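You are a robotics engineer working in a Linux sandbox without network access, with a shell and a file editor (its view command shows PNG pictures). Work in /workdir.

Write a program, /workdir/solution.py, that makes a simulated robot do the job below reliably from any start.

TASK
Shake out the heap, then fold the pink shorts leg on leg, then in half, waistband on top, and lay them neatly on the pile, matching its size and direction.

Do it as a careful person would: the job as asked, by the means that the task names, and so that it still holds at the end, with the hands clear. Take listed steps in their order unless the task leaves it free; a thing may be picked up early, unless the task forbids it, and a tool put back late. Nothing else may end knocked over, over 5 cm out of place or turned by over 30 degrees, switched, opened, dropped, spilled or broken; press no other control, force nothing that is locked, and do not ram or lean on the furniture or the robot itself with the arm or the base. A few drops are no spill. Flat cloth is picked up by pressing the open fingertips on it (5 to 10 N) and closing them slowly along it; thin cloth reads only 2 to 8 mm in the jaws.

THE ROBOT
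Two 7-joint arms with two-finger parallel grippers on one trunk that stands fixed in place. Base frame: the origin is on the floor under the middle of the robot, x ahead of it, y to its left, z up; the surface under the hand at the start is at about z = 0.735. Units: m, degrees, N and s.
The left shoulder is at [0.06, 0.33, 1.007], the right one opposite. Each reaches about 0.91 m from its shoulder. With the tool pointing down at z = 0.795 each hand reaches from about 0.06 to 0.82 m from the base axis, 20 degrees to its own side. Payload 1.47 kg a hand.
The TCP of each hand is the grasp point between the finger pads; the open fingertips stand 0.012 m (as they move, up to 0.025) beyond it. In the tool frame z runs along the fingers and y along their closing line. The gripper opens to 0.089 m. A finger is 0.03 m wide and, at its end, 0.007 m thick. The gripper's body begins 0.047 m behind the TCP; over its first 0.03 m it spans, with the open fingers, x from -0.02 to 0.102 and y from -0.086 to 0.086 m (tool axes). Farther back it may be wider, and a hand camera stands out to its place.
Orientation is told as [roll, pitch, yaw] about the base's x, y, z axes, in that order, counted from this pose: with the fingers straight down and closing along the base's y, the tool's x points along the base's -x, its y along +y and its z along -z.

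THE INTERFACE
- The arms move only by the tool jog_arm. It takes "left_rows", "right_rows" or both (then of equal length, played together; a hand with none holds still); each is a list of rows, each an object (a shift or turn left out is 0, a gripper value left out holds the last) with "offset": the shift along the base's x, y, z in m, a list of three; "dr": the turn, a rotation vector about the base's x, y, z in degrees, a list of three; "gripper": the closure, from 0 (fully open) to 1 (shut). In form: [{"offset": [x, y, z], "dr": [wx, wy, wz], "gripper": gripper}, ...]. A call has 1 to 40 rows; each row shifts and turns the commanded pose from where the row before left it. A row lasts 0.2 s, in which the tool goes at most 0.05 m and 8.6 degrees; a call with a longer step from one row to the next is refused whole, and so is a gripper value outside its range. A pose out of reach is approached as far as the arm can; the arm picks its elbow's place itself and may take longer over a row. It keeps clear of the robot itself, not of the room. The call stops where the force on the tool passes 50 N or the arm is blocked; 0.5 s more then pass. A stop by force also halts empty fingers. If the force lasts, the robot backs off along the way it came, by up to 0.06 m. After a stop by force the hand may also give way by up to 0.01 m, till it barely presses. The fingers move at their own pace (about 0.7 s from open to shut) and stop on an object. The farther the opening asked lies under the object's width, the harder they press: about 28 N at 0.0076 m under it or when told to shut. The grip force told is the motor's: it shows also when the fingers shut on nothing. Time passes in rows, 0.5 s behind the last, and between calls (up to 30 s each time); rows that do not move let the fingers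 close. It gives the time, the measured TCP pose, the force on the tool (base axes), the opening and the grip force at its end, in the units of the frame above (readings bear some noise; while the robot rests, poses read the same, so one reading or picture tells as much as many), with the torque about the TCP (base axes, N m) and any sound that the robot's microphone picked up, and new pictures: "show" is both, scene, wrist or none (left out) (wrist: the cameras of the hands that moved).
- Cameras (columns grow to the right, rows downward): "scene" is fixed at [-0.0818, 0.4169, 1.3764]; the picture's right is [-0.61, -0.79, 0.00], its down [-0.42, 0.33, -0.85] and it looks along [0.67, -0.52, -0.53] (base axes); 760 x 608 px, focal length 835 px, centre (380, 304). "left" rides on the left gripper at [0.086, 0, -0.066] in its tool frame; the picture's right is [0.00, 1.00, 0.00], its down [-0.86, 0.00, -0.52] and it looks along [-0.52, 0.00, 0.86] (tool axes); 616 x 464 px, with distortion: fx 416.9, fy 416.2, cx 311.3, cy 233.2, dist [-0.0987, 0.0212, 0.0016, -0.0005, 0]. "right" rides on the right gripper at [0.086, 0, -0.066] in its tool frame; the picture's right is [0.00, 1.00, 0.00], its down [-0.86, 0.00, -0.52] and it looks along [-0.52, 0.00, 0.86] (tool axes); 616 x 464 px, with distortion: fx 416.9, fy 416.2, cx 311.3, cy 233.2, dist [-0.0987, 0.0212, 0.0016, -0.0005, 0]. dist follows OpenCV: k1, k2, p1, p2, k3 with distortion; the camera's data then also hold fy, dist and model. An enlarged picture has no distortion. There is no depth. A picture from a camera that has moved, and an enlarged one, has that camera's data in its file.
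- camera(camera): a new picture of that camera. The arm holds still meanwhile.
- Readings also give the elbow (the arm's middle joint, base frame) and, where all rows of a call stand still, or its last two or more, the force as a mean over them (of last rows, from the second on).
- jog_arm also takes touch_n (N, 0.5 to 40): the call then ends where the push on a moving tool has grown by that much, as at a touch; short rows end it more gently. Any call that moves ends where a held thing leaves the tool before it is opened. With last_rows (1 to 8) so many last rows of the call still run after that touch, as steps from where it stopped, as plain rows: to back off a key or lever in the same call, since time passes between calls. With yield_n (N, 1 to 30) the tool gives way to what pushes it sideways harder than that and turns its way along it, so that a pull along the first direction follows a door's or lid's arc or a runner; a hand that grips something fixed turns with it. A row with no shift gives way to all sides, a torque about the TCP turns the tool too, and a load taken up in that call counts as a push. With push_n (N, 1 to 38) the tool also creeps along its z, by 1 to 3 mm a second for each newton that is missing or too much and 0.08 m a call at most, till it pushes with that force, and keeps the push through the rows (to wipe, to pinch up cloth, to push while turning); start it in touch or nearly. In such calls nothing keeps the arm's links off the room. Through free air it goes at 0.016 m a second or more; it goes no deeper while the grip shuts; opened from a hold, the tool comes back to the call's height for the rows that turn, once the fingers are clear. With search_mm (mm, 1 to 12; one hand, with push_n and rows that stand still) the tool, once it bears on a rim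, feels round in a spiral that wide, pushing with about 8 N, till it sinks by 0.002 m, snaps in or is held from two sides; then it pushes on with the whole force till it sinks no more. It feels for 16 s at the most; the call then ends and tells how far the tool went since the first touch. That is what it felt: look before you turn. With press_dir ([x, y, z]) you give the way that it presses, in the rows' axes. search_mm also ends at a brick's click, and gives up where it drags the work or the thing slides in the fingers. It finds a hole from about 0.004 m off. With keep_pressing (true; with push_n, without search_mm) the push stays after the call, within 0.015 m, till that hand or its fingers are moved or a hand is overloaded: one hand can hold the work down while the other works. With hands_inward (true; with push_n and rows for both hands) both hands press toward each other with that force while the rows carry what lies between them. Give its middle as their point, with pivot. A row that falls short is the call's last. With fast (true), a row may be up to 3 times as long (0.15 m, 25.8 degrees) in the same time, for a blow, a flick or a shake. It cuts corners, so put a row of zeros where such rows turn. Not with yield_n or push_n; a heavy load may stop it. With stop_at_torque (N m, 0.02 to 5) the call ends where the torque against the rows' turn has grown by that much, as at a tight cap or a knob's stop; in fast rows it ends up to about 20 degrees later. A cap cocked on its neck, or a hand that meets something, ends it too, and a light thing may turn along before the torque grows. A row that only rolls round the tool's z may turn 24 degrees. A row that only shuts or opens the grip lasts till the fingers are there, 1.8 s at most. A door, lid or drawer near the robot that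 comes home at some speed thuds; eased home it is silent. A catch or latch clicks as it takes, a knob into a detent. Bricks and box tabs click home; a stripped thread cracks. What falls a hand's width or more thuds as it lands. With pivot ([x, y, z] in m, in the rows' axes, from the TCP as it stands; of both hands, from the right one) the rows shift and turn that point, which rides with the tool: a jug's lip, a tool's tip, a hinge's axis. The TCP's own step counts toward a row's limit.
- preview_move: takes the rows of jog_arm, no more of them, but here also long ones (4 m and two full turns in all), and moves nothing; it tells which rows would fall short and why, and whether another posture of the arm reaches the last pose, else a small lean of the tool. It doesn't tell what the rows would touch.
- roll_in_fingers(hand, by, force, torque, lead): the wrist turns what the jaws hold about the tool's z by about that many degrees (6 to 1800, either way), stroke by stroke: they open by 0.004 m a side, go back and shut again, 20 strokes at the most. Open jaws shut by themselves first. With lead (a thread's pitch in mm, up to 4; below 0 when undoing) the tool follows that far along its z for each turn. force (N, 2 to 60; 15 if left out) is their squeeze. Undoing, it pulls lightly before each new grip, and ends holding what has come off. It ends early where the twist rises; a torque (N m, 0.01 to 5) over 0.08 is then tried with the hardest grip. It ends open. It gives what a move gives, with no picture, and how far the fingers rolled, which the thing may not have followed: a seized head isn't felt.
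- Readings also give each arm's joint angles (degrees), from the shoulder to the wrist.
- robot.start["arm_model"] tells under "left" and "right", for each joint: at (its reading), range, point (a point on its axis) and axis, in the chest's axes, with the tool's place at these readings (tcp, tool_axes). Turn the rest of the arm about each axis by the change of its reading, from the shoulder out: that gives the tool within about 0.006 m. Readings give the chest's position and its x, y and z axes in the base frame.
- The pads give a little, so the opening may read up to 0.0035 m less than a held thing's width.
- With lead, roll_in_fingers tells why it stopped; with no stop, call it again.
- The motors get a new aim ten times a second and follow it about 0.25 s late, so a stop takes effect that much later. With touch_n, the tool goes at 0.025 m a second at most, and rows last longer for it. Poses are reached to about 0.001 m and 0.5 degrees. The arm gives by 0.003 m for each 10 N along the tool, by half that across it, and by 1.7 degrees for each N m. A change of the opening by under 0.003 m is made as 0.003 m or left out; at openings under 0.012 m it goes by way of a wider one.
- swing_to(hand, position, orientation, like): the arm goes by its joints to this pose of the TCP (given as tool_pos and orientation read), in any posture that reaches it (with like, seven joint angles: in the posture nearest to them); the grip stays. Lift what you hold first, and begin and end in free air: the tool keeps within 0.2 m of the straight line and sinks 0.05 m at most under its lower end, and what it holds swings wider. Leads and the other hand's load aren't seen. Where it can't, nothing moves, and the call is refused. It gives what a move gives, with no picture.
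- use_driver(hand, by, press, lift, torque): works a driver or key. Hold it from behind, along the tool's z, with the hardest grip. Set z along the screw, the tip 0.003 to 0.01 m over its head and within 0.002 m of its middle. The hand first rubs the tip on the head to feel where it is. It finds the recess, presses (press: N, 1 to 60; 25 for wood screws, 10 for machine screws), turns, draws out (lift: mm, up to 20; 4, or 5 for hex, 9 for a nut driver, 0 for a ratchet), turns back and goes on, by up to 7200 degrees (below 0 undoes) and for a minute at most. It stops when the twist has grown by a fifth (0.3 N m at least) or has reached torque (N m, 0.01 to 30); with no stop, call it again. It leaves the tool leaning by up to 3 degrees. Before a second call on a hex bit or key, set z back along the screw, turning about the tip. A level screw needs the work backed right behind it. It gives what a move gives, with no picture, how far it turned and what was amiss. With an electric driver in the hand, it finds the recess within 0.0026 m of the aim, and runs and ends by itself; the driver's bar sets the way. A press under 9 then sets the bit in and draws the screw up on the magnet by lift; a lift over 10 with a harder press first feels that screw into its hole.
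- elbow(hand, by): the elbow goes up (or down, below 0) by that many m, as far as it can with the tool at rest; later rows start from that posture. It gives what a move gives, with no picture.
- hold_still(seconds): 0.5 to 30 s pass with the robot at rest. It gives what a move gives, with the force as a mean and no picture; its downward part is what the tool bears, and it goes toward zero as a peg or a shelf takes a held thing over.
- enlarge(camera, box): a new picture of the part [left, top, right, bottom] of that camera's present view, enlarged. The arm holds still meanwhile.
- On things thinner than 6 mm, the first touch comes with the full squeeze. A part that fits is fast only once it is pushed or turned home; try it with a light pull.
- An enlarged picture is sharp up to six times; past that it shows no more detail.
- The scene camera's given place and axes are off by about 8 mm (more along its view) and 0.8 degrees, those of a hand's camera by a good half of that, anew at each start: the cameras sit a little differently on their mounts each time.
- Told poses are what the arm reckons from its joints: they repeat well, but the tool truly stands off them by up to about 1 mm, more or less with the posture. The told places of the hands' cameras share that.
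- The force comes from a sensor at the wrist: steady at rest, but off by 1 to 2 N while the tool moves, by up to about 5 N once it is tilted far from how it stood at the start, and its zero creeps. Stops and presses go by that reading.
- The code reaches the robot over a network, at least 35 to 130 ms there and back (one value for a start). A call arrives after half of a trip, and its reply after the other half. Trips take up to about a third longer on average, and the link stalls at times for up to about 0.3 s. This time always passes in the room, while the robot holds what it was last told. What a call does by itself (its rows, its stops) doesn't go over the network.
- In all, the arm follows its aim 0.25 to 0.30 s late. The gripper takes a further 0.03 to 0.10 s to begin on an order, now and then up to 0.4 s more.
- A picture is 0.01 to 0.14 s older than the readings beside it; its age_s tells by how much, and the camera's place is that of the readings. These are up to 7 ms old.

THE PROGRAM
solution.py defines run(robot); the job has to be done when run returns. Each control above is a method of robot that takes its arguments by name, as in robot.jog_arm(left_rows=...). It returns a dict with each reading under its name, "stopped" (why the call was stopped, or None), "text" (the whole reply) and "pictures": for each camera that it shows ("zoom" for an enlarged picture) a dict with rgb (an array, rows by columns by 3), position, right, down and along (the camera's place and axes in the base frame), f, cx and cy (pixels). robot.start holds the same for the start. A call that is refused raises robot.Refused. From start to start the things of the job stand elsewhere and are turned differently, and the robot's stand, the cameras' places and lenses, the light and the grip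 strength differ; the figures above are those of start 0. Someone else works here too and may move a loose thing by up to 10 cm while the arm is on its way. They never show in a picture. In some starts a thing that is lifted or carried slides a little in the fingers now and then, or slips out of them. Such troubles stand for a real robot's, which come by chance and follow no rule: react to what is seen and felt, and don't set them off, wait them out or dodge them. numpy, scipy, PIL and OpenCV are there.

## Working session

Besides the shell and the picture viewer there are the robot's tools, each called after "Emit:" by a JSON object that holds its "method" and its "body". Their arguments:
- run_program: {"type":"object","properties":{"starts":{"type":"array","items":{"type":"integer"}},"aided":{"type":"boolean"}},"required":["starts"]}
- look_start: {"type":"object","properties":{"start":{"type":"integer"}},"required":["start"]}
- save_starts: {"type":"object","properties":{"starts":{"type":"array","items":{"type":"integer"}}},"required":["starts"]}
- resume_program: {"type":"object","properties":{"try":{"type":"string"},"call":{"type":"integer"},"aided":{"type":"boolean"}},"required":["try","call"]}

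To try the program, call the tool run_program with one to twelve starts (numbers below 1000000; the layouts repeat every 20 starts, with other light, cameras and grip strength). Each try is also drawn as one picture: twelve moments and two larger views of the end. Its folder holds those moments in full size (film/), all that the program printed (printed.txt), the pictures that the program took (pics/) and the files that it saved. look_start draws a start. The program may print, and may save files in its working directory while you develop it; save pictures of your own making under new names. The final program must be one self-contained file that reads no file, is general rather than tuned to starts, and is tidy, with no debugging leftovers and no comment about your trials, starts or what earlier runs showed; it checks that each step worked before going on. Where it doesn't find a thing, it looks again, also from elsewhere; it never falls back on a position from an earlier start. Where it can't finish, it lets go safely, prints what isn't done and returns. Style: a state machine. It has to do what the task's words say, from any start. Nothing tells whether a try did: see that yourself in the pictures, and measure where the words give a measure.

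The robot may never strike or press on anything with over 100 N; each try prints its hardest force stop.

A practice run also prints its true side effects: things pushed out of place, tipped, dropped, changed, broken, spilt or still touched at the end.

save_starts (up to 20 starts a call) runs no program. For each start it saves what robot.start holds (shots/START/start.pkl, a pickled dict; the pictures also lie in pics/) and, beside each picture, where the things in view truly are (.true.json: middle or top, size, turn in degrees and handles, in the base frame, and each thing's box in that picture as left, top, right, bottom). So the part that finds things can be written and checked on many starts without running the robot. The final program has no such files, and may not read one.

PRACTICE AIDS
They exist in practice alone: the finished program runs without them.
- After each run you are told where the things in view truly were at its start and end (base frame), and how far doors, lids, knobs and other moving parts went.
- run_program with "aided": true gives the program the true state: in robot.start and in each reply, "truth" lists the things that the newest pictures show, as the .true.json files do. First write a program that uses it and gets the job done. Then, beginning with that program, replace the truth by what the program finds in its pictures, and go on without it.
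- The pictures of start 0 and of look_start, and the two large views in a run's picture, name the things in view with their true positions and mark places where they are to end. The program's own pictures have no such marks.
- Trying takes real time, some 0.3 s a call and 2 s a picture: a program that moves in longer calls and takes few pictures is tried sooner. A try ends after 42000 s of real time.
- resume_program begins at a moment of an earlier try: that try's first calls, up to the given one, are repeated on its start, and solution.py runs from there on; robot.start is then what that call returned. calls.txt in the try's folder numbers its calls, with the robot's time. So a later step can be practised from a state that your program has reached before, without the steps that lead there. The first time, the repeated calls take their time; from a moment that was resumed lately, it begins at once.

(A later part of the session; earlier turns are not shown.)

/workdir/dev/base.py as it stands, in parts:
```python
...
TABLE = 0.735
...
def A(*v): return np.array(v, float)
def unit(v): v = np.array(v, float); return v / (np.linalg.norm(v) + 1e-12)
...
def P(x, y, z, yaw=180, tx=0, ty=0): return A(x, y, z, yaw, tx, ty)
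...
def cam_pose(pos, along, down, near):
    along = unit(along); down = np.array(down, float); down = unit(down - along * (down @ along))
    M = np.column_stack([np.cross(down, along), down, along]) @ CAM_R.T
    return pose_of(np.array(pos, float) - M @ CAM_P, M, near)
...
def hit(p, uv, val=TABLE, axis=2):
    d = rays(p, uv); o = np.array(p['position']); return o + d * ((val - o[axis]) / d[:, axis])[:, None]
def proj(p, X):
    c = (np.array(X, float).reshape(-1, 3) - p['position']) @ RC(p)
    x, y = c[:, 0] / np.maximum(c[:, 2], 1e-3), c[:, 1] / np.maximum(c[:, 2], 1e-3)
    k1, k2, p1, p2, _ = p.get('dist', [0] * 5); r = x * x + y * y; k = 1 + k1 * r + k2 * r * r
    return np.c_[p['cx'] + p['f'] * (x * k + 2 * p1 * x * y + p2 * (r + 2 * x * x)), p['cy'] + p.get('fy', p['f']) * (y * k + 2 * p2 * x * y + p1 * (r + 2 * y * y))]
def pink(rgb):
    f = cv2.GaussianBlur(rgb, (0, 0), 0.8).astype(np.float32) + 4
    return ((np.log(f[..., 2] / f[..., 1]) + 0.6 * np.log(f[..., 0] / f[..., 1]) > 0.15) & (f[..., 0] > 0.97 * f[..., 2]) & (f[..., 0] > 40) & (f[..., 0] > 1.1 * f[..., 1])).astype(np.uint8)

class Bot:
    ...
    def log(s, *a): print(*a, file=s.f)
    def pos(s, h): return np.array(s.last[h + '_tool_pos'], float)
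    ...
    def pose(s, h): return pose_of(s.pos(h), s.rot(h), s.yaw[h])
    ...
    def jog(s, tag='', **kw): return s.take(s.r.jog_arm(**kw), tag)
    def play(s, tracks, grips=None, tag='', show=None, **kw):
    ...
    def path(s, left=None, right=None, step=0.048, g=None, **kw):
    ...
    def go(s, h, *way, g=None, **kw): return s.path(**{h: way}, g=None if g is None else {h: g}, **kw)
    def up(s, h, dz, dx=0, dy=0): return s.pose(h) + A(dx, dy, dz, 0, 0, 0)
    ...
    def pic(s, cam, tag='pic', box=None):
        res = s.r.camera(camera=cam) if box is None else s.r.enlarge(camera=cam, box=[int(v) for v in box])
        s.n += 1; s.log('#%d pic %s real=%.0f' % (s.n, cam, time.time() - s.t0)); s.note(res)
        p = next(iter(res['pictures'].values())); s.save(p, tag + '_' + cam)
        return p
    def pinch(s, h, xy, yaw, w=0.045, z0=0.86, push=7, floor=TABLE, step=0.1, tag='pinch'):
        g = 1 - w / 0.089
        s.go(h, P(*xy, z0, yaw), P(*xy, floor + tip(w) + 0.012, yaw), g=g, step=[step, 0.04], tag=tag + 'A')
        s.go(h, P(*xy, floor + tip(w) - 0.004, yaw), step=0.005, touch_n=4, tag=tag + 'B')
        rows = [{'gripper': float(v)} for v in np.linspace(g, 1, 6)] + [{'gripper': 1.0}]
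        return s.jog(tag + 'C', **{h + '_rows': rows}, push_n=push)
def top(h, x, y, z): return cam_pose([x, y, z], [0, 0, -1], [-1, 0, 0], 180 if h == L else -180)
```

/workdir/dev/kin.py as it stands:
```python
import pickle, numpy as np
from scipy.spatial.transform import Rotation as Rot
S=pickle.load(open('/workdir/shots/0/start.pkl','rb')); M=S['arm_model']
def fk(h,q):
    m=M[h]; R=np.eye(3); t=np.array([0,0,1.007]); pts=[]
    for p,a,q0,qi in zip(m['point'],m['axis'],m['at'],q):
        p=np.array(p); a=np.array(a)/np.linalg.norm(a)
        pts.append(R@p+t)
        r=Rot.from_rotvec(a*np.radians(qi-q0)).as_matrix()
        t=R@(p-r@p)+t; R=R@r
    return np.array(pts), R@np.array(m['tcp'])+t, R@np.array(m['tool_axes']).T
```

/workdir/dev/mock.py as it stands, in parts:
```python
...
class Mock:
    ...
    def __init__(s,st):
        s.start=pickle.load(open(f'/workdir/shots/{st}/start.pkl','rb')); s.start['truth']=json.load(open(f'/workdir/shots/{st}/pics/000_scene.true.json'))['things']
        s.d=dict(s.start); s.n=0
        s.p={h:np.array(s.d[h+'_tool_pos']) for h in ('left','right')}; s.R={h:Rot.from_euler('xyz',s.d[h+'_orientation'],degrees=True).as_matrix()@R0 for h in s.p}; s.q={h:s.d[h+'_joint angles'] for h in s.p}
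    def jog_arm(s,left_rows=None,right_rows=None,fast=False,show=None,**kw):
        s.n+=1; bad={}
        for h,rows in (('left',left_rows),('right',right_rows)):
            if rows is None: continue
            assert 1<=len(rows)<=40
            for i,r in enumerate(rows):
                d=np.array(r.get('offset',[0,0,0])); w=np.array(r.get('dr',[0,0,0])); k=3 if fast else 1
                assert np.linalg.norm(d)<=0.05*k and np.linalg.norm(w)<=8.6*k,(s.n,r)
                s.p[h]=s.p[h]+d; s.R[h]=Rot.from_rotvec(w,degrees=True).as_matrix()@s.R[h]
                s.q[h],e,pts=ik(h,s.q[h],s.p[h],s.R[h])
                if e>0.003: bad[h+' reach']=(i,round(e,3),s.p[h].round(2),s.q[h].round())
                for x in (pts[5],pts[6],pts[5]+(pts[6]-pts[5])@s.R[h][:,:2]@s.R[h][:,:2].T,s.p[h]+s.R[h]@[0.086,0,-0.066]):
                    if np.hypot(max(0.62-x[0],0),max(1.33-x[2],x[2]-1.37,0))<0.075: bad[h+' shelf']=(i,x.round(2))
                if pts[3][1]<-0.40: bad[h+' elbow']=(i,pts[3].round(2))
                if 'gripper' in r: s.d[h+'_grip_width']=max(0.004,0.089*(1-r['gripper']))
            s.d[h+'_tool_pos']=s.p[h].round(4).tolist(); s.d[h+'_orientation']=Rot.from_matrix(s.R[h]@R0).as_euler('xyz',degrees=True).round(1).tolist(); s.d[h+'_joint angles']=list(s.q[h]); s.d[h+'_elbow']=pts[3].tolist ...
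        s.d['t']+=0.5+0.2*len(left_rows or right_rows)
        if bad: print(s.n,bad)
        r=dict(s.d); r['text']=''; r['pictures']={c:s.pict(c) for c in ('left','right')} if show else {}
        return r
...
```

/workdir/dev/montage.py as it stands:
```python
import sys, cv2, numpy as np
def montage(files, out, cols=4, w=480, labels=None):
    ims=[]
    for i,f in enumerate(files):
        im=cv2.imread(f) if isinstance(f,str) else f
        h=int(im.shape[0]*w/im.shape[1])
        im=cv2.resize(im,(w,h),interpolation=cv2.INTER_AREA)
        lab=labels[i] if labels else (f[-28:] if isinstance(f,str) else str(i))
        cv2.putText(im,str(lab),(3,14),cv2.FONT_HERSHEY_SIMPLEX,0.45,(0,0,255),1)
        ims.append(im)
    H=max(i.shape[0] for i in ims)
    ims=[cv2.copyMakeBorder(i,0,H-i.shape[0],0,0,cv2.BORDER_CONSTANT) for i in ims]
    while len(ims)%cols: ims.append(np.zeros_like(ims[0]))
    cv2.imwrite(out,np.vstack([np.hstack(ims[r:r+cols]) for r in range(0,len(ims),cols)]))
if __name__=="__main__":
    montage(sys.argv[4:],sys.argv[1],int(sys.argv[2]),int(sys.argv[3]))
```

View /tmp/m.jpg

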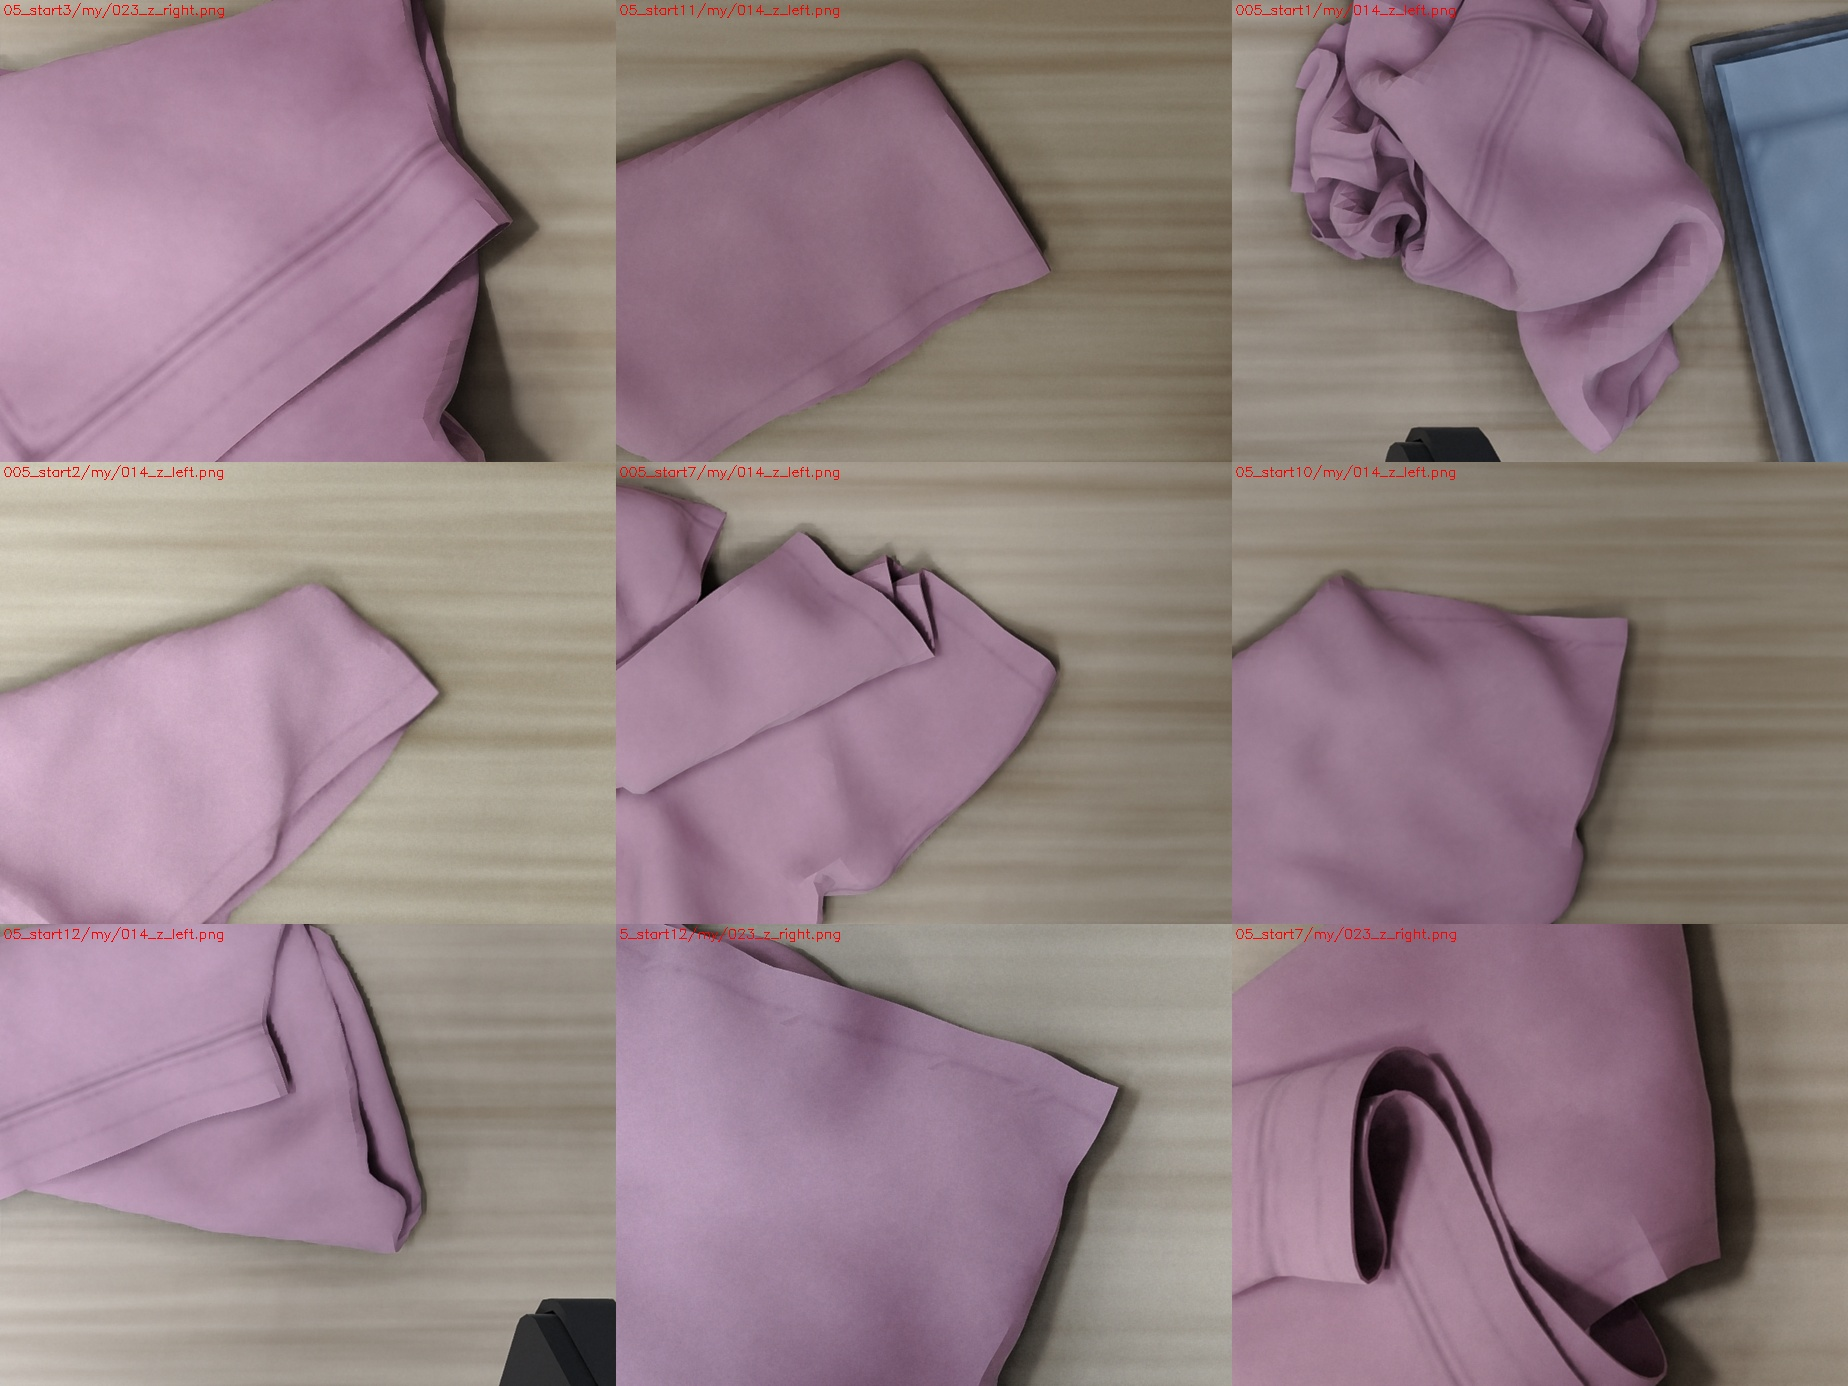

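```bash
cd /workdir
python3 - <<'E'
s=open('dev/base.py').read()
i=s.index("    def pinch(s"); j=s.index("def top(")
s=s[:i]+'''    def pinch(s, jobs, w=0.06, push=7, anchor=True, z0=0.86, floor=TABLE, tag='pinch', n=7):
        """jobs: hand -> (outer pad place, inward direction[, yaw near, tilt])"""
        g = 1 - w / 0.089; way = {}; rows = {}
        for h, (xy, d, *more) in jobs.items():
            d = unit(d); c = np.array(xy) + d * w / 2
            near = more[0] if more else (180 if h == L else -180)
            yaw = near + (np.degrees(np.arctan2(d[1], d[0])) - near) % 180 - 90
            rad = c - A(0.06, 0.33 if h == L else -0.33); e = A(-d[1], d[0]); k = e @ unit(rad)
            t = e * np.sign(k) * np.clip((np.linalg.norm(rad) - 0.68) * 260 / max(abs(k), 0.4), 0, 40)
            a = np.radians(np.linalg.norm(t)); c = c - unit(t) * 0.02 * np.sin(a)
            z = floor + 0.025 * np.cos(a) + 0.013 * np.sin(a)
            way[h] = [P(*c, z0, yaw, *t), P(*c, z + 0.012, yaw, *t)]
            rows[h + '_rows'] = [{'gripper': float(v), 'offset': [*(d * (w / 2 - 0.004) / n * anchor), 0]} for v in np.linspace(g, 1, n + 1)[1:]] + [{'gripper': 1.0}]
        s.path(**way, g={h: g for h in jobs}, step=[0.1, 0.045], tag=tag + 'A')
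        return s.jog(tag + 'C', **rows, push_n=push)
    def survey(s, h, tag, pose=None, res=0.0007):
        if pose is None: pose = top(L, 0.41, 0.36, 1.49) if h == L else cam_pose([0.42, 0.08, 1.27], [0, 0.2, -1], [-1, 0, 0], -180)
        s.go(h, pose, step=0.12, g=0, show='wrist', tag=tag)
        p = s.last['pictures'][h]; m = cv2.morphologyEx(pink(p['rgb']), cv2.MORPH_OPEN, np.ones((3, 3)))
        if m.any():
            v, u = np.nonzero(m); bw = 616 * res * p['f'] / (p['position'][2] - TABLE); bh = bw * 0.75
            def spans(a, b, size, lim):
                a, b = max(a - 12, 0), min(b + 12, lim); k = int(np.ceil((b - a - 16) / (size - 16)))
                return np.clip(np.linspace(a, b - size, k) if k > 1 else [(a + b - size) / 2], 0, lim - size)
            for x in spans(u.min(), u.max(), bw, 616):
                for y in spans(v.min(), v.max(), bh, 464):
                    if m[int(y):int(y + bh), int(x):int(x + bw)].any(): s.pic(h, 'tile', [x, y, x + bw, y + bh])
        return p, hit(p, np.argwhere(m)[:, ::-1], 0.742)[:, :2] if m.any() else np.zeros((0, 2))
'''+s[j:]
open('dev/base.py','w').write(s)
E
cat > dev/e4.py <<'E'
PARK = P(0.42, -0.12, 1.05, -180)
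def corners(b): return np.array(b.truth['own_corners'])
def band_grip(b, i, X, out):
    c = corners(b); p = c[i, :2]; n = np.array(b.truth['neck'])[:2]
    if np.linalg.norm(n - p) > 0.14:
        e = unit(n - p); d = A(-e[1], e[0]); d *= np.sign(d @ (c[3 - i, :2] - p))
        return p + e * 0.02 - d * out, d
    near = X[np.linalg.norm(X - p, axis=1) < 0.06]
    d = unit(near.mean(0) - p) if len(near) else A(1, 0)
    return p - d * out, d
def hang(b, yaw):
    b.go(L, b.up(L, 0.06), P(0.44, 0.25, 1.15, yaw, 10), P(0.44, 0.25, 1.45, yaw, 40), step=[0.04, 0.1, 0.1], show='scene', tag='lift')
    b.pic(R, 'hang')
def strip(b, yaw, end=0.62):
    b.go(L, P(0.42, 0.0, 1.43, yaw, 35, -20), P(0.42, 0.1, 1.33, yaw, 30, -10), P(0.42, end, 0.8 + max(0, 0.62 - end), yaw), step=[0.1, 0.08, 0.08], tag='strip')
def release(b, hs, d=None):
    tr = {h: [b.pose(h)] * 2 + [b.pose(h) + A(*((d[h] if d else A(0, 0)) * k), z, 0, 0, 0) for k, z in ((0.015, 0.003), (0.03, 0.015), (0.04, 0.05), (0.04, 0.095))] for h in hs}
    b.play(tr, {h: [0.6] * 6 for h in hs}, tag='release')
def lay(b, var, yl, yr):
    yc = 0.35
    b.path(left=[b.up(L, 0.05), P(0.4, yc + 0.14, 1.0, yl), P(0.36, yc + 0.14, 1.26, yl, 15)], right=[b.up(R, 0.05), P(0.4, yc - 0.16, 1.0, yr), P(0.36, yc - 0.16, 1.26, yr, 15, 25)], step=[0.04, 0.09, 0.09], tag='lift2')
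    b.path(left=[b.up(L, 0, 0, 0.09)], step=0.005, touch_n=2.5, tag='taut')
    half = (b.pos(L)[1] - b.pos(R)[1]) / 2 - 0.002
    def both(x, z, tx, ty): return P(x, yc + half, z, yl, tx, 0), P(x, yc - half, z, yr, tx, ty)
    a, c = both(0.36, 1.25, 15, 25)
    dd = [A(0.06, 0, -0.04, 0, 0, 0), A(0, 0, 0, 0, 0, 0)] * 3
    b.play({L: [a + d for d in dd], R: [c + d for d in dd]}, show='scene', tag='shake')
    way = [both(0.22, 1.23, 10, 25), both(0.30, 1.14, 10, 22), both(0.62, 0.83, 18, 18), both(0.69, 0.772, 25, 20)]
    b.path(left=[w[0] for w in way], right=[w[1] for w in way], step=[0.07, 0.12, 0.12, 0.05] if var else [0.045, 0.04, 0.045, 0.04], tag='lay')
    release(b, [L, R], {L: A(1, 0), R: A(1, 0) * 0.5})
    b.path(left=[P(0.45, 0.5, 1.0, 180)], right=[PARK], step=0.12, tag='away')
def side_yaw(b, h, d_in, want):
    """yaw that turns the inward band direction to 'want', kept in range"""
    y = b.pose(h)[3] + np.degrees(np.arctan2(want[1], want[0]) - np.arctan2(d_in[1], d_in[0]))
    return y % 360 if h == L else -(-y % 360)
def run(robot):
    b = Bot(robot); k = [0, 11, 14, 1, 2, 3, 4, 5, 7, 10, 12, 13].index(b.start)
    w = [0.05, 0.07][k % 2]; out = [0.004, -0.01][k // 2 % 2]
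    b.log('VARIANT', w, out)
    b.path(left=[P(0.42, 0.33, 1.05, 90), top(L, 0.45, 0.2, 1.25)], right=[P(0.42, -0.15, 1.05, -90), PARK], step=0.1, tag='init')
    p, X = b.survey(L, 'heap', top(L, 0.45, 0.2, 1.25))
    d = unit([1, 0.3]); e = X[np.argmax(X @ d)]
    b.pinch({L: (e + d * 0.005, -d)}, w=0.07, anchor=False)
    hang(b, 180); strip(b, 180, 0.55); release(b, [L])
    got = False
    for rnd in range(4):
        p, X = b.survey(L, 'state'); c = corners(b)
        pr = proj(p, c[2:]); i = 2 + int(np.argmax([c[j, 2] - 0.2 * np.min([np.linalg.norm(X - c[j, :2] - 0.0, axis=1).min(), 1]) + 0.02 * (1 - np.mean(np.linalg.norm(X - c[j, :2], axis=1) < 0.04) * len(X) / 1500) for j in (2, 3)]))
        xy, d = band_grip(b, i, X, out)
        b.pinch({L: (xy, d)}, w=w); yaw = b.pose(L)[3]
        hang(b, yaw)
        if np.linalg.norm(corners(b)[i] - b.pos(L)) < 0.08: got = True; break
        strip(b, yaw + (90 if yaw < 180 else -90), 0.55); release(b, [L])
    if not got: return
    got = False
    for rnd in range(4):
        c = corners(b); off = c[5 - i, :2] - c[:, :2].mean(0)
        yaw = 180 + (b.pose(L)[3] + (-90 - np.degrees(np.arctan2(off[1], off[0]))) + 50 * rnd) % 360 - 180
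        yaw = float(np.clip(yaw, 25, 335))
        b.go(L, P(0.44, 0.25, 1.45, yaw, 30), step=0.08, tag='turn')
        b.go(L, P(0.42, 0.0, 1.42, yaw, 30, -20), P(0.42, 0.1, 1.3, yaw, 25, -10), P(0.42, 0.56, 0.79, yaw), step=[0.1, 0.08, 0.08], tag='strip')
        p, X = b.survey(R, 'held'); c = corners(b)
        if np.linalg.norm(c[5 - i, :2] - A(0.06, -0.33)) < 0.75:
            xy, d = band_grip(b, 5 - i, X, out)
            b.pinch({R: (xy, d)}, w=w)
            b.go(R, b.up(R, 0.08, -0.02, -0.01), show='wrist', tag='check')
            if np.linalg.norm(corners(b)[5 - i] - b.pos(R)) < 0.07: got = True; break
            release(b, [R])
        b.go(R, PARK, step=0.12); hang(b, b.pose(L)[3])
    if not got: return
    yl = 90 if b.pose(L)[3] < 180 else 270
    lay(b, k // 4 % 2, yl, -90 if b.pose(R)[3] > -180 else -270)
    p, X = b.survey(L, 'flat1'); c = corners(b)
    iL = 2 + int(c[3, 1] > c[2, 1])
    jl, jr = band_grip(b, iL, X, out), band_grip(b, 5 - iL, X, out)
    b.pinch({L: (*jl, 250), R: (*jr, -250)}, w=w)
    lay(b, 1 - k // 4 % 2, 270, -270)
    p, X = b.survey(L, 'flat2')
E
cat dev/base.py dev/e4.py > solution.py
sed -i "s/s.d\[h+'_tool_pos'\]=s.p\[h\].round(4)/s.T[h]=s.p[h]; s.d[h+'_tool_pos']=s.p[h].round(4)/; s/s.d=dict(s.start); s.n=0/s.d=dict(s.start); s.n=0; s.T={}/" dev/mock.py
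cat > /tmp/t.py <<'E'
import sys,os; sys.path.insert(0,'/workdir/dev')
import mock
g={}; exec(open('/workdir/solution.py').read(),g)
os.makedirs('/tmp/mock_start0',exist_ok=True); os.chdir('/tmp/mock_start0')
from numpy import array
for yl,yr in ((270,-270),(90,-90)):
    m=mock.Mock(0); b=g['Bot'](m); P=g['P']
    b.path(left=[P(0.42,0.55,0.8,yl)],right=[P(0.42,0.2,0.8,yr)],step=0.1)
    g['lay'](b,0,yl,yr); b.survey('left','x'); b.survey('right','x')
    b.go('right',g['PARK'])
    b.pinch({'left':([0.70,0.52],[-1,0],250),'right':([0.70,0.18],[-1,0],-250)})
    print('--',m.n)
    for yaw in (30,180,330): g['hang'](b,yaw); g['strip'](b,yaw)
E
python3 /tmp/t.py;  python3 dev/mock.py 0
```

```text
-- 14
23 {'left reach': (2, np.float64(0.098), array([ 0.42, -0.  ,  1.43]), array([ -3.,  -1.,  50.,  54., -10.,  88., 175.]))}
-- 14
17 {'left reach': (14, np.float64(0.007), array([0.42, 0.62, 0.8 ]), array([ 104.,  -18., -143.,  129.,  -17.,   37., -175.]))}
start 0 t 68.10000000000002 calls 41
```

```bash
cd /workdir; python3 - <<'E'
s=open('dev/e4.py').read()
s=s.replace("np.clip(yaw, 25, 335)","np.clip(yaw, 45, 290)")
s=s.replace("""        b.pinch({L: (xy, d)}, w=w); yaw = b.pose(L)[3]
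""","""        e = np.array(b.truth['neck'])[:2] - c[i, :2]
        b.pinch({L: (xy, d)}, w=w); yaw = b.pose(L)[3]; yl = side_yaw(b, L, e, A(0, -1))
""").replace("""            b.pinch({R: (xy, d)}, w=w)
""","""            e = np.array(b.truth['neck'])[:2] - c[5 - i, :2]
            b.pinch({R: (xy, d)}, w=w); yr = side_yaw(b, R, e, A(0, 1))
""").replace("""    yl = 90 if b.pose(L)[3] < 180 else 270
    lay(b, k // 4 % 2, yl, -90 if b.pose(R)[3] > -180 else -270)""","""    lay(b, k // 4 % 2, 90 if yl < 180 else 270, -90 if yr > -180 else -270)""")
open('dev/e4.py','w').write(s)
E
cat dev/base.py dev/e4.py > solution.py; python3 dev/mock.py 1
```

```text
start 1 t 68.9 calls 41
```

Emit:
{"method": "run_program", "body": {"starts": [0,11,14,1,2,3,4,5,7,10,12,13], "aided": true}}

```text
start 0: the program ran to its end; ended at 96 s after 50 calls; force stops 0; side effects: none; picture: runs/006_start0/film.png
truly, at the start (base frame, m): pink pyjama shorts middle [0.497, 0.094, 0.768], its own corners (two of the hem, then the upper outer ends) [[0.487, 0.048, 0.736], [0.616, 0.057, 0.736], [0.615, 0.162, 0.74], [0.467, 0.187, 0.737]], the middle of its top edge [0.573, 0.114, 0.736], 18% lying open; folded shorts middle [0.432, -0.254, 0.759], turned -88.0 degrees; folded shorts middle [0.424, -0.255, 0.743], turned -91.0 degrees
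truly, at the end (base frame, m): pink pyjama shorts middle [0.602, 0.404, 0.744], its own corners (two of the hem, then the upper outer ends) [[0.602, 0.609, 0.763], [0.285, 0.23, 0.749], [0.738, 0.185, 0.761], [0.798, 0.546, 0.747]], the middle of its top edge [0.781, 0.364, 0.738], 69% lying open; folded shorts middle [0.432, -0.254, 0.759], turned -88.0 degrees; folded shorts middle [0.424, -0.255, 0.743], turned -91.0 degrees

start 11: the program ran to its end; ended at 97 s after 51 calls; force stops 0; side effects: pyjama shorts is still touched; picture: runs/006_start11/film.png
truly, at the start (base frame, m): pink pyjama shorts middle [0.497, 0.094, 0.768], its own corners (two of the hem, then the upper outer ends) [[0.487, 0.048, 0.736], [0.616, 0.057, 0.736], [0.615, 0.162, 0.74], [0.467, 0.187, 0.737]], the middle of its top edge [0.573, 0.114, 0.736], 18% lying open; folded shorts middle [0.466, -0.314, 0.759], turned -87.0 degrees; folded shorts middle [0.458, -0.315, 0.743], turned -89.0 degrees
truly, at the end (base frame, m): pink pyjama shorts middle [0.449, 0.231, 1.142], its own corners (two of the hem, then the upper outer ends) [[0.527, 0.229, 0.811], [0.486, 0.314, 1.0], [0.446, 0.246, 1.44], [0.534, 0.264, 1.137]], the middle of its top edge [0.492, 0.245, 1.323], 12% lying open; folded shorts middle [0.466, -0.314, 0.759], turned -87.0 degrees; folded shorts middle [0.458, -0.315, 0.743], turned -89.0 degrees

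start 14: the program ran to its end; ended at 97 s after 57 calls; force stops 0; side effects: pyjama shorts is still touched; picture: runs/006_start14/film.png
truly, at the start (base frame, m): pink pyjama shorts middle [0.497, 0.094, 0.768], its own corners (two of the hem, then the upper outer ends) [[0.487, 0.048, 0.736], [0.616, 0.057, 0.736], [0.615, 0.162, 0.74], [0.467, 0.187, 0.737]], the middle of its top edge [0.573, 0.114, 0.736], 18% lying open; folded shorts middle [0.478, -0.278, 0.759], turned -97.0 degrees; folded shorts middle [0.472, -0.271, 0.743], turned -100.0 degrees
truly, at the end (base frame, m): pink pyjama shorts middle [0.455, 0.236, 1.24], its own corners (two of the hem, then the upper outer ends) [[0.454, 0.146, 0.992], [0.493, 0.25, 1.009], [0.534, 0.316, 1.384], [0.48, 0.244, 1.429]], the middle of its top edge [0.487, 0.339, 1.375], 10% lying open; folded shorts middle [0.478, -0.278, 0.759], turned -97.0 degrees; folded shorts middle [0.472, -0.271, 0.743], turned -100.0 degrees

start 1: the program ran to its end; ended at 120 s after 68 calls; force stops 0; side effects: pyjama shorts is still touched; picture: runs/006_start1/film.png
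truly, at the start (base frame, m): pink pyjama shorts middle [0.509, 0.087, 0.769], its own corners (two of the hem, then the upper outer ends) [[0.465, 0.066, 0.736], [0.577, 0.055, 0.736], [0.587, 0.049, 0.761], [0.47, 0.049, 0.757]], the middle of its top edge [0.592, 0.088, 0.779], 18% lying open; folded shorts middle [0.455, -0.206, 0.759], turned -77.0 degrees; folded shorts middle [0.45, -0.201, 0.743], turned -80.0 degrees
truly, at the end (base frame, m): pink pyjama shorts middle [0.451, 0.24, 1.208], its own corners (two of the hem, then the upper outer ends) [[0.456, 0.284, 0.943], [0.484, 0.234, 0.931], [0.475, 0.295, 1.266], [0.472, 0.263, 1.397]], the middle of its top edge [0.479, 0.281, 1.448], 8% lying open; folded shorts middle [0.455, -0.206, 0.759], turned -77.0 degrees; folded shorts middle [0.45, -0.201, 0.743], turned -80.0 degrees

start 2: the program ran to its end; ended at 95 s after 46 calls; force stops 0; side effects: none; picture: runs/006_start2/film.png
truly, at the start (base frame, m): pink pyjama shorts middle [0.509, 0.087, 0.769], its own corners (two of the hem, then the upper outer ends) [[0.465, 0.066, 0.736], [0.577, 0.055, 0.736], [0.587, 0.05, 0.761], [0.47, 0.049, 0.757]], the middle of its top edge [0.592, 0.088, 0.779], 18% lying open; folded shorts middle [0.492, -0.277, 0.759], turned -104.0 degrees; folded shorts middle [0.492, -0.266, 0.743], turned -107.0 degrees
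truly, at the end (base frame, m): pink pyjama shorts middle [0.46, 0.431, 0.762], its own corners (two of the hem, then the upper outer ends) [[0.311, 0.459, 0.737], [0.459, 0.323, 0.736], [0.434, 0.376, 0.736], [0.449, 0.432, 0.758]], the middle of its top edge [0.454, 0.32, 0.779], 24% lying open; folded shorts middle [0.492, -0.277, 0.759], turned -104.0 degrees; folded shorts middle [0.492, -0.266, 0.743], turned -107.0 degrees

start 3: the program ran to its end; ended at 94 s after 56 calls; force stops 0; side effects: pyjama shorts is still touched; picture: runs/006_start3/film.png
truly, at the start (base frame, m): pink pyjama shorts middle [0.509, 0.087, 0.769], its own corners (two of the hem, then the upper outer ends) [[0.465, 0.066, 0.736], [0.577, 0.055, 0.736], [0.587, 0.049, 0.761], [0.47, 0.049, 0.757]], the middle of its top edge [0.592, 0.088, 0.779], 18% lying open; folded shorts middle [0.485, -0.289, 0.759], turned -95.0 degrees; folded shorts middle [0.477, -0.284, 0.743], turned -97.0 degrees
truly, at the end (base frame, m): pink pyjama shorts middle [0.463, 0.269, 1.138], its own corners (two of the hem, then the upper outer ends) [[0.464, 0.313, 0.799], [0.439, 0.183, 0.999], [0.45, 0.251, 1.437], [0.474, 0.376, 1.146]], the middle of its top edge [0.487, 0.315, 1.3], 10% lying open; folded shorts middle [0.485, -0.289, 0.759], turned -95.0 degrees; folded shorts middle [0.477, -0.284, 0.743], turned -97.0 degrees

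start 4: the program ran to its end; ended at 123 s after 73 calls; force stops 0; side effects: pyjama shorts is still touched; picture: runs/006_start4/film.png
truly, at the start (base frame, m): pink pyjama shorts middle [0.509, 0.087, 0.769], its own corners (two of the hem, then the upper outer ends) [[0.465, 0.066, 0.736], [0.577, 0.055, 0.736], [0.587, 0.049, 0.761], [0.47, 0.049, 0.757]], the middle of its top edge [0.592, 0.088, 0.779], 18% lying open; folded shorts middle [0.426, -0.263, 0.759], turned -95.0 degrees; folded shorts middle [0.419, -0.258, 0.743], turned -98.0 degrees
truly, at the end (base frame, m): pink pyjama shorts middle [0.463, 0.25, 1.283], its own corners (two of the hem, then the upper outer ends) [[0.397, 0.204, 1.084], [0.473, 0.255, 1.079], [0.437, 0.259, 1.389], [0.488, 0.305, 1.25]], the middle of its top edge [0.456, 0.34, 1.292], 12% lying open; folded shorts middle [0.426, -0.263, 0.759], turned -95.0 degrees; folded shorts middle [0.419, -0.258, 0.743], turned -98.0 degrees

start 5: the program ran to its end; ended at 102 s after 58 calls; force stops 0; side effects: pyjama shorts is still touched; picture: runs/006_start5/film.png
truly, at the start (base frame, m): pink pyjama shorts middle [0.509, 0.087, 0.769], its own corners (two of the hem, then the upper outer ends) [[0.465, 0.066, 0.736], [0.577, 0.055, 0.736], [0.587, 0.049, 0.761], [0.47, 0.049, 0.757]], the middle of its top edge [0.592, 0.088, 0.779], 18% lying open; folded shorts middle [0.48, -0.252, 0.759], turned -79.0 degrees; folded shorts middle [0.475, -0.247, 0.743], turned -81.0 degrees
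truly, at the end (base frame, m): pink pyjama shorts middle [0.452, 0.207, 1.198], its own corners (two of the hem, then the upper outer ends) [[0.334, 0.128, 0.886], [0.498, 0.234, 1.071], [0.471, 0.25, 1.419], [0.494, 0.307, 1.171]], the middle of its top edge [0.544, 0.249, 1.336], 12% lying open; folded shorts middle [0.48, -0.252, 0.759], turned -79.0 degrees; folded shorts middle [0.475, -0.247, 0.743], turned -81.0 degrees

start 7: the program ran to its end; ended at 127 s after 73 calls; force stops 0; side effects: none; picture: runs/006_start7/film.png
truly, at the start (base frame, m): pink pyjama shorts middle [0.527, 0.113, 0.769], its own corners (two of the hem, then the upper outer ends) [[0.571, 0.134, 0.736], [0.459, 0.145, 0.736], [0.449, 0.151, 0.761], [0.566, 0.151, 0.757]], the middle of its top edge [0.443, 0.112, 0.779], 18% lying open; folded shorts middle [0.504, -0.226, 0.759], turned -89.0 degrees; folded shorts middle [0.496, -0.228, 0.743], turned -92.0 degrees
truly, at the end (base frame, m): pink pyjama shorts middle [0.494, 0.348, 0.74], its own corners (two of the hem, then the upper outer ends) [[0.255, 0.07, 0.741], [0.264, 0.619, 0.749], [0.725, 0.528, 0.765], [0.721, 0.173, 0.743]], the middle of its top edge [0.724, 0.344, 0.737], 92% lying open; folded shorts middle [0.504, -0.226, 0.759], turned -89.0 degrees; folded shorts middle [0.496, -0.228, 0.743], turned -92.0 degrees

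start 10: the program ran to its end; ended at 91 s after 55 calls; force stops 0; side effects: pyjama shorts is still touched; picture: runs/006_start10/film.png
truly, at the start (base frame, m): pink pyjama shorts middle [0.527, 0.113, 0.769], its own corners (two of the hem, then the upper outer ends) [[0.571, 0.134, 0.736], [0.459, 0.145, 0.736], [0.449, 0.151, 0.761], [0.566, 0.151, 0.757]], the middle of its top edge [0.443, 0.112, 0.779], 18% lying open; folded shorts middle [0.518, -0.271, 0.759], turned -81.0 degrees; folded shorts middle [0.512, -0.268, 0.743], turned -84.0 degrees
truly, at the end (base frame, m): pink pyjama shorts middle [0.473, 0.267, 1.225], its own corners (two of the hem, then the upper outer ends) [[0.411, 0.279, 0.892], [0.423, 0.257, 1.277], [0.442, 0.255, 1.452], [0.422, 0.308, 1.122]], the middle of its top edge [0.443, 0.317, 1.306], 10% lying open; folded shorts middle [0.518, -0.271, 0.759], turned -81.0 degrees; folded shorts middle [0.512, -0.268, 0.743], turned -84.0 degrees

start 12: the program ran to its end; ended at 82 s after 47 calls; force stops 0; side effects: none; picture: runs/006_start12/film.png
truly, at the start (base frame, m): pink pyjama shorts middle [0.527, 0.113, 0.769], its own corners (two of the hem, then the upper outer ends) [[0.571, 0.134, 0.736], [0.458, 0.145, 0.736], [0.449, 0.151, 0.761], [0.566, 0.152, 0.757]], the middle of its top edge [0.443, 0.113, 0.779], 18% lying open; folded shorts middle [0.458, -0.308, 0.759], turned -82.0 degrees; folded shorts middle [0.451, -0.306, 0.743], turned -85.0 degrees
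truly, at the end (base frame, m): pink pyjama shorts middle [0.416, 0.536, 0.751], its own corners (two of the hem, then the upper outer ends) [[0.706, 0.566, 0.779], [0.234, 0.388, 0.745], [0.461, 0.614, 0.737], [0.313, 0.702, 0.747]], the middle of its top edge [0.269, 0.623, 0.736], 40% lying open; folded shorts middle [0.458, -0.308, 0.759], turned -82.0 degrees; folded shorts middle [0.451, -0.306, 0.743], turned -85.0 degrees

start 13: the program ran to its end; ended at 97 s after 56 calls; force stops 0; side effects: pyjama shorts is still touched; picture: runs/006_start13/film.png
truly, at the start (base frame, m): pink pyjama shorts middle [0.527, 0.113, 0.769], its own corners (two of the hem, then the upper outer ends) [[0.571, 0.134, 0.736], [0.458, 0.145, 0.736], [0.449, 0.151, 0.761], [0.566, 0.152, 0.757]], the middle of its top edge [0.443, 0.113, 0.779], 18% lying open; folded shorts middle [0.462, -0.252, 0.759], turned -76.0 degrees; folded shorts middle [0.455, -0.245, 0.743], turned -79.0 degrees
truly, at the end (base frame, m): pink pyjama shorts middle [0.461, 0.251, 1.262], its own corners (two of the hem, then the upper outer ends) [[0.511, 0.268, 1.049], [0.399, 0.234, 1.124], [0.496, 0.227, 1.41], [0.462, 0.259, 1.404]], the middle of its top edge [0.561, 0.216, 1.334], 13% lying open; folded shorts middle [0.462, -0.252, 0.759], turned -76.0 degrees; folded shorts middle [0.455, -0.245, 0.743], turned -79.0 degrees
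```

```bash
cd /workdir; python3 dev/montage.py /tmp/m.jpg 5 400 $(for s in 0 11 14 1 2 3 4 5 7 10 12 13; do ls runs/006_start$s/my/*flat?_left.png 2>/dev/null; done)
```

```text
(no output)
```

```bash
cd /workdir; cat > dev/brief.py <<'E'
import sys,re,ast,numpy as np
pat=sys.argv[1]
for f in sys.argv[2:]:
    print('==',f)
    blocks=re.split(r'\n(?=#)',open(f+'/log.txt').read())
    for bl in blocks:
        ls=bl.split('\n'); head=ls[0]
        ex=[l for l in ls[1:] if not l.startswith('    ')and l]
        if re.search(pat,head) or 'STOP' in head and 'as much as' not in head:
            o=re.sub(r' real=\d+','',head)[:90]
            for l in ls[1:]:
                m=re.match(r'    ([lr]) (\[.*?\]) (\[.*?\]) w (\S+) F (\[.*?\])',l)
                if m and float(m[4])<0.03:
                    p=np.array(ast.literal_eval(m[2])); o+=' |%s %.3f %.3f %.3f w%.1f'%(m[1],*p,float(m[4])*1000)
                    t=[x for x in ls if x.startswith('    truth')]
                    if t:
                        c=np.array(ast.literal_eval(re.search(r'\[\[.*?\]\]',t[0])[0])); o+=' d'+str(np.round(np.linalg.norm(c-p,axis=1)*100).astype(int).tolist())
            print(o)
        for l in ex: print('   ',l[:200])
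E
python3 dev/brief.py 'pinchC|lift |check' runs/006_start{11,14,3,5,12,7} | cut -c1-150
python3 dev/montage.py /tmp/m.jpg 6 330 $(for s in 11 14 3 5 10; do ls runs/006_start$s/my/*{state_left,held_right}.png | sort | head -6; done) runs/006_start{0,2,7}/my/*flat?_left.png
```

```text
== runs/006_start11
    VARIANT 0.07 0.004
#5 pinchC t=10.9  |l 0.602 0.128 0.768 w8.0 d[14, 8, 5, 15]
#6 lift t=13.7  |l 0.438 0.252 1.445 w4.8 d[60, 9, 29, 54]
#14 pinchC t=27.6  |l 0.449 0.313 0.768 w6.1 d[21, 26, 1, 10]
#15 lift t=30.4  |l 0.437 0.249 1.447 w4.8 d[22, 45, 1, 32]
#22 pinchC t=44.5  |l 0.419 0.560 0.789 w4.5 d[20, 42, 1, 30] |r 0.273 0.302 0.770 w0.0 d[11, 22, 29, 7]
#23 check t=45.5  |l 0.419 0.560 0.788 w4.5 d[20, 42, 1, 30] |r 0.254 0.291 0.849 w0.0 d[16, 24, 32, 13]
#26 lift t=52.2  |l 0.442 0.250 1.449 w4.5 d[24, 45, 1, 32]
#34 lift t=67.7  |l 0.439 0.250 1.451 w4.5 d[64, 43, 1, 31]
#42 lift t=82.5  |l 0.440 0.250 1.450 w4.5 d[66, 47, 1, 34]
#50 lift t=96.4  |l 0.439 0.251 1.449 w4.0 d[65, 46, 1, 33]
== runs/006_start14
    VARIANT 0.05 -0.01
#5 pinchC t=10.2  |l 0.609 0.137 0.768 w7.9 d[15, 8, 4, 15]
#6 lift t=12.8  |l 0.440 0.251 1.445 w4.3 d[62, 8, 38, 57]
#14 pinchC t=24.8  |l 0.430 0.198 0.768 w6.5 d[19, 37, 21, 6]
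#15 lift t=27.4  |l 0.440 0.251 1.447 w3.2 d[20, 49, 46, 33]
#22 pinchC t=41.0  |l 0.449 0.316 0.775 w11.2 d[26, 6, 9, 4]
#23 lift t=43.8  |l 0.440 0.251 1.448 w9.2 d[45, 17, 10, 4]
#31 pinchC t=53.3  |l 0.440 0.250 1.448 w9.2 d[46, 17, 11, 4] |r 0.498 0.178 0.769 w0.0 d[26, 53, 60, 64]
#32 check t=54.2  |l 0.440 0.250 1.448 w9.2 d[46, 17, 11, 4] |r 0.477 0.168 0.848 w0.0 d[19, 45, 52, 57]
#35 lift t=60.5  |l 0.440 0.250 1.448 w9.2 d[46, 17, 11, 4]
#42 lift t=71.7  |l 0.441 0.251 1.448 w8.4 d[47, 19, 12, 4]
#49 lift t=83.9  |l 0.440 0.251 1.450 w7.9 d[47, 45, 13, 4]
#56 lift t=96.4  |l 0.440 0.250 1.450 w7.6 d[47, 44, 13, 4]
== runs/006_start3
    VARIANT 0.07 0.004
#6 pinchC t=14.8  |l 0.653 0.062 0.762 w2.9 d[19, 8, 6, 18]
#7 lift t=17.8  |l 0.438 0.251 1.445 w2.3 d[62, 30, 14, 45]
#15 pinchC t=31.3  |l 0.444 0.388 0.769 w4.0 d[32, 8, 3, 12]
#16 lift t=33.9  |l 0.440 0.249 1.447 w3.6 d[62, 11, 37, 57]
#24 pinchC t=46.2  |l 0.459 0.323 0.768 w6.8 d[18, 20, 2, 20]
#25 lift t=48.8  |l 0.438 0.250 1.445 w5.6 d[24, 45, 2, 28]
#32 lift t=60.0  |l 0.441 0.249 1.449 w5.2 d[23, 47, 2, 27]
#39 lift t=70.9  |l 0.441 0.250 1.449 w4.8 d[24, 46, 2, 28]
#47 lift t=83.4  |l 0.440 0.250 1.449 w4.8 d[66, 45, 2, 34]
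#55 lift t=94.4  |l 0.441 0.251 1.449 w4.8 d[66, 46, 2, 33]
== runs/006_start5
    VARIANT 0.07 -0.01
#6 pinchC t=17.1  |l 0.647 0.067 0.763 w2.7 d[18, 7, 5, 18]
#7 lift t=20.0  |l 0.439 0.252 1.444 w2.7 d[63, 30, 13, 46]
#17 pinchC t=34.0  |l 0.430 0.386 0.767 w6.7 d[35, 6, 5, 12]
#18 lift t=36.8  |l 0.438 0.249 1.448 w4.3 d[47, 20, 33, 39]
#25 pinchC t=52.0  |l 0.467 0.360 0.780 w13.5 d[16, 10, 4, 8]
#26 lift t=54.7  |l 0.438 0.253 1.445 w11.6 d[42, 38, 4, 17]
#33 lift t=66.5  |l 0.442 0.250 1.449 w10.8 d[43, 39, 4, 20]
#41 lift t=78.5  |l 0.441 0.250 1.450 w9.2 d[60, 39, 4, 30]
#49 lift t=89.5  |l 0.440 0.250 1.450 w9.7 d[60, 39, 5, 30]
#57 lift t=102.2  |l 0.440 0.249 1.451 w9.7 d[59, 38, 4, 29]
== runs/006_start12
    VARIANT 0.05 -0.01
#6 pinchC t=10.2  |l 0.680 0.139 0.765 w4.0 d[11, 22, 23, 11]
#7 lift t=13.1  |l 0.440 0.251 1.445 w4.0 d[25, 62, 48, 16]
#15 pinchC t=25.7  |l 0.330 0.452 0.770 w7.7 d[4, 38, 21, 5]
#16 lift t=28.4  |l 0.437 0.250 1.447 w4.8 d[6, 59, 32, 7]
#24 pinchC t=39.0  |l 0.420 0.558 0.791 w4.4 d[6, 46, 29, 6] |r 0.469 0.286 0.770 w7.9 d[27, 19, 4, 29]
#25 check t=40.2  |l 0.421 0.558 0.791 w4.4 d[6, 46, 29, 6] |r 0.449 0.275 0.845 w6.4 d[28, 20, 5, 31]
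#38 pinchC t=62.9  |l 0.611 0.515 0.768 w6.4 d[2, 47, 34, 5] |r 0.613 0.196 0.772 w0.0 d[34, 33, 6, 34]
== runs/006_start7
    VARIANT 0.05 0.004
#6 pinchC t=10.0  |l 0.685 0.137 0.766 w4.1 d[12, 23, 23, 12]
#7 lift t=12.9  |l 0.440 0.251 1.446 w3.6 d[25, 63, 49, 18]
#15 pinchC t=25.1  |l 0.401 0.226 0.768 w6.7 d[24, 14, 0, 23]
#16 lift t=27.9  |l 0.440 0.250 1.448 w6.5 d[56, 18, 0, 35]
#24 pinchC t=42.3  |l 0.420 0.560 0.790 w6.0 d[53, 15, 0, 36] |r 0.490 0.231 0.763 w0.0 d[20, 22, 33, 3]
#25 check t=44.1  |l 0.420 0.560 0.790 w6.0 d[53, 15, 0, 36] |r 0.470 0.221 0.839 w0.0 d[21, 24, 34, 9]
#28 lift t=51.0  |l 0.441 0.251 1.449 w4.1 d[58, 17, 0, 38]
#36 pinchC t=60.1  |l 0.438 0.250 1.449 w3.1 d[69, 47, 1, 38] |r 0.522 0.268 0.767 w0.0 d[7, 29, 68, 34]
#37 check t=61.3  |l 0.438 0.250 1.449 w3.1 d[69, 47, 1, 38] |r 0.502 0.258 0.848 w0.0 d[11, 23, 60, 26]
#40 lift t=66.8  |l 0.438 0.250 1.449 w3.1 d[69, 48, 1, 37]
#48 pinchC t=79.1  |l 0.422 0.559 0.791 w3.1 d[62, 30, 1, 31] |r 0.463 0.261 0.769 w10.8 d[32, 11, 29, 3]
#49 check t=80.3  |l 0.422 0.559 0.791 w3.1 d[62, 30, 1, 32] |r 0.441 0.250 0.844 w10.8 d[32, 14, 31, 3]
#62 pinchC t=106.3  |l 0.678 0.501 0.855 w0.0 d[61, 44, 10, 35] |r 0.673 0.176 0.860 w0.0 d[45, 61, 36, 13][ WARN:0@0.230] global loadsave.cpp:275 findDecoder imread_('runs/006_start2/my/*flat?_left.png'): can't open/read file: check file path/integrity
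Traceback (most recent call last):
  File "/workdir/dev/montage.py", line 16, in <module>
    montage(sys.argv[4:],sys.argv[1],int(sys.argv[2]),int(sys.argv[3]))
    ~~~~~~~^^^^^^^^^^^^^^^^^^^^^^^^^^^^^^^^^^^^^^^^^^^^^^^^^^^^^^^^^^^^
  File "/workdir/dev/montage.py", line 6, in montage
    h=int(im.shape[0]*w/im.shape[1])
          ^^^^^^^^
AttributeError: 'NoneType' object has no attribute 'shape'
```

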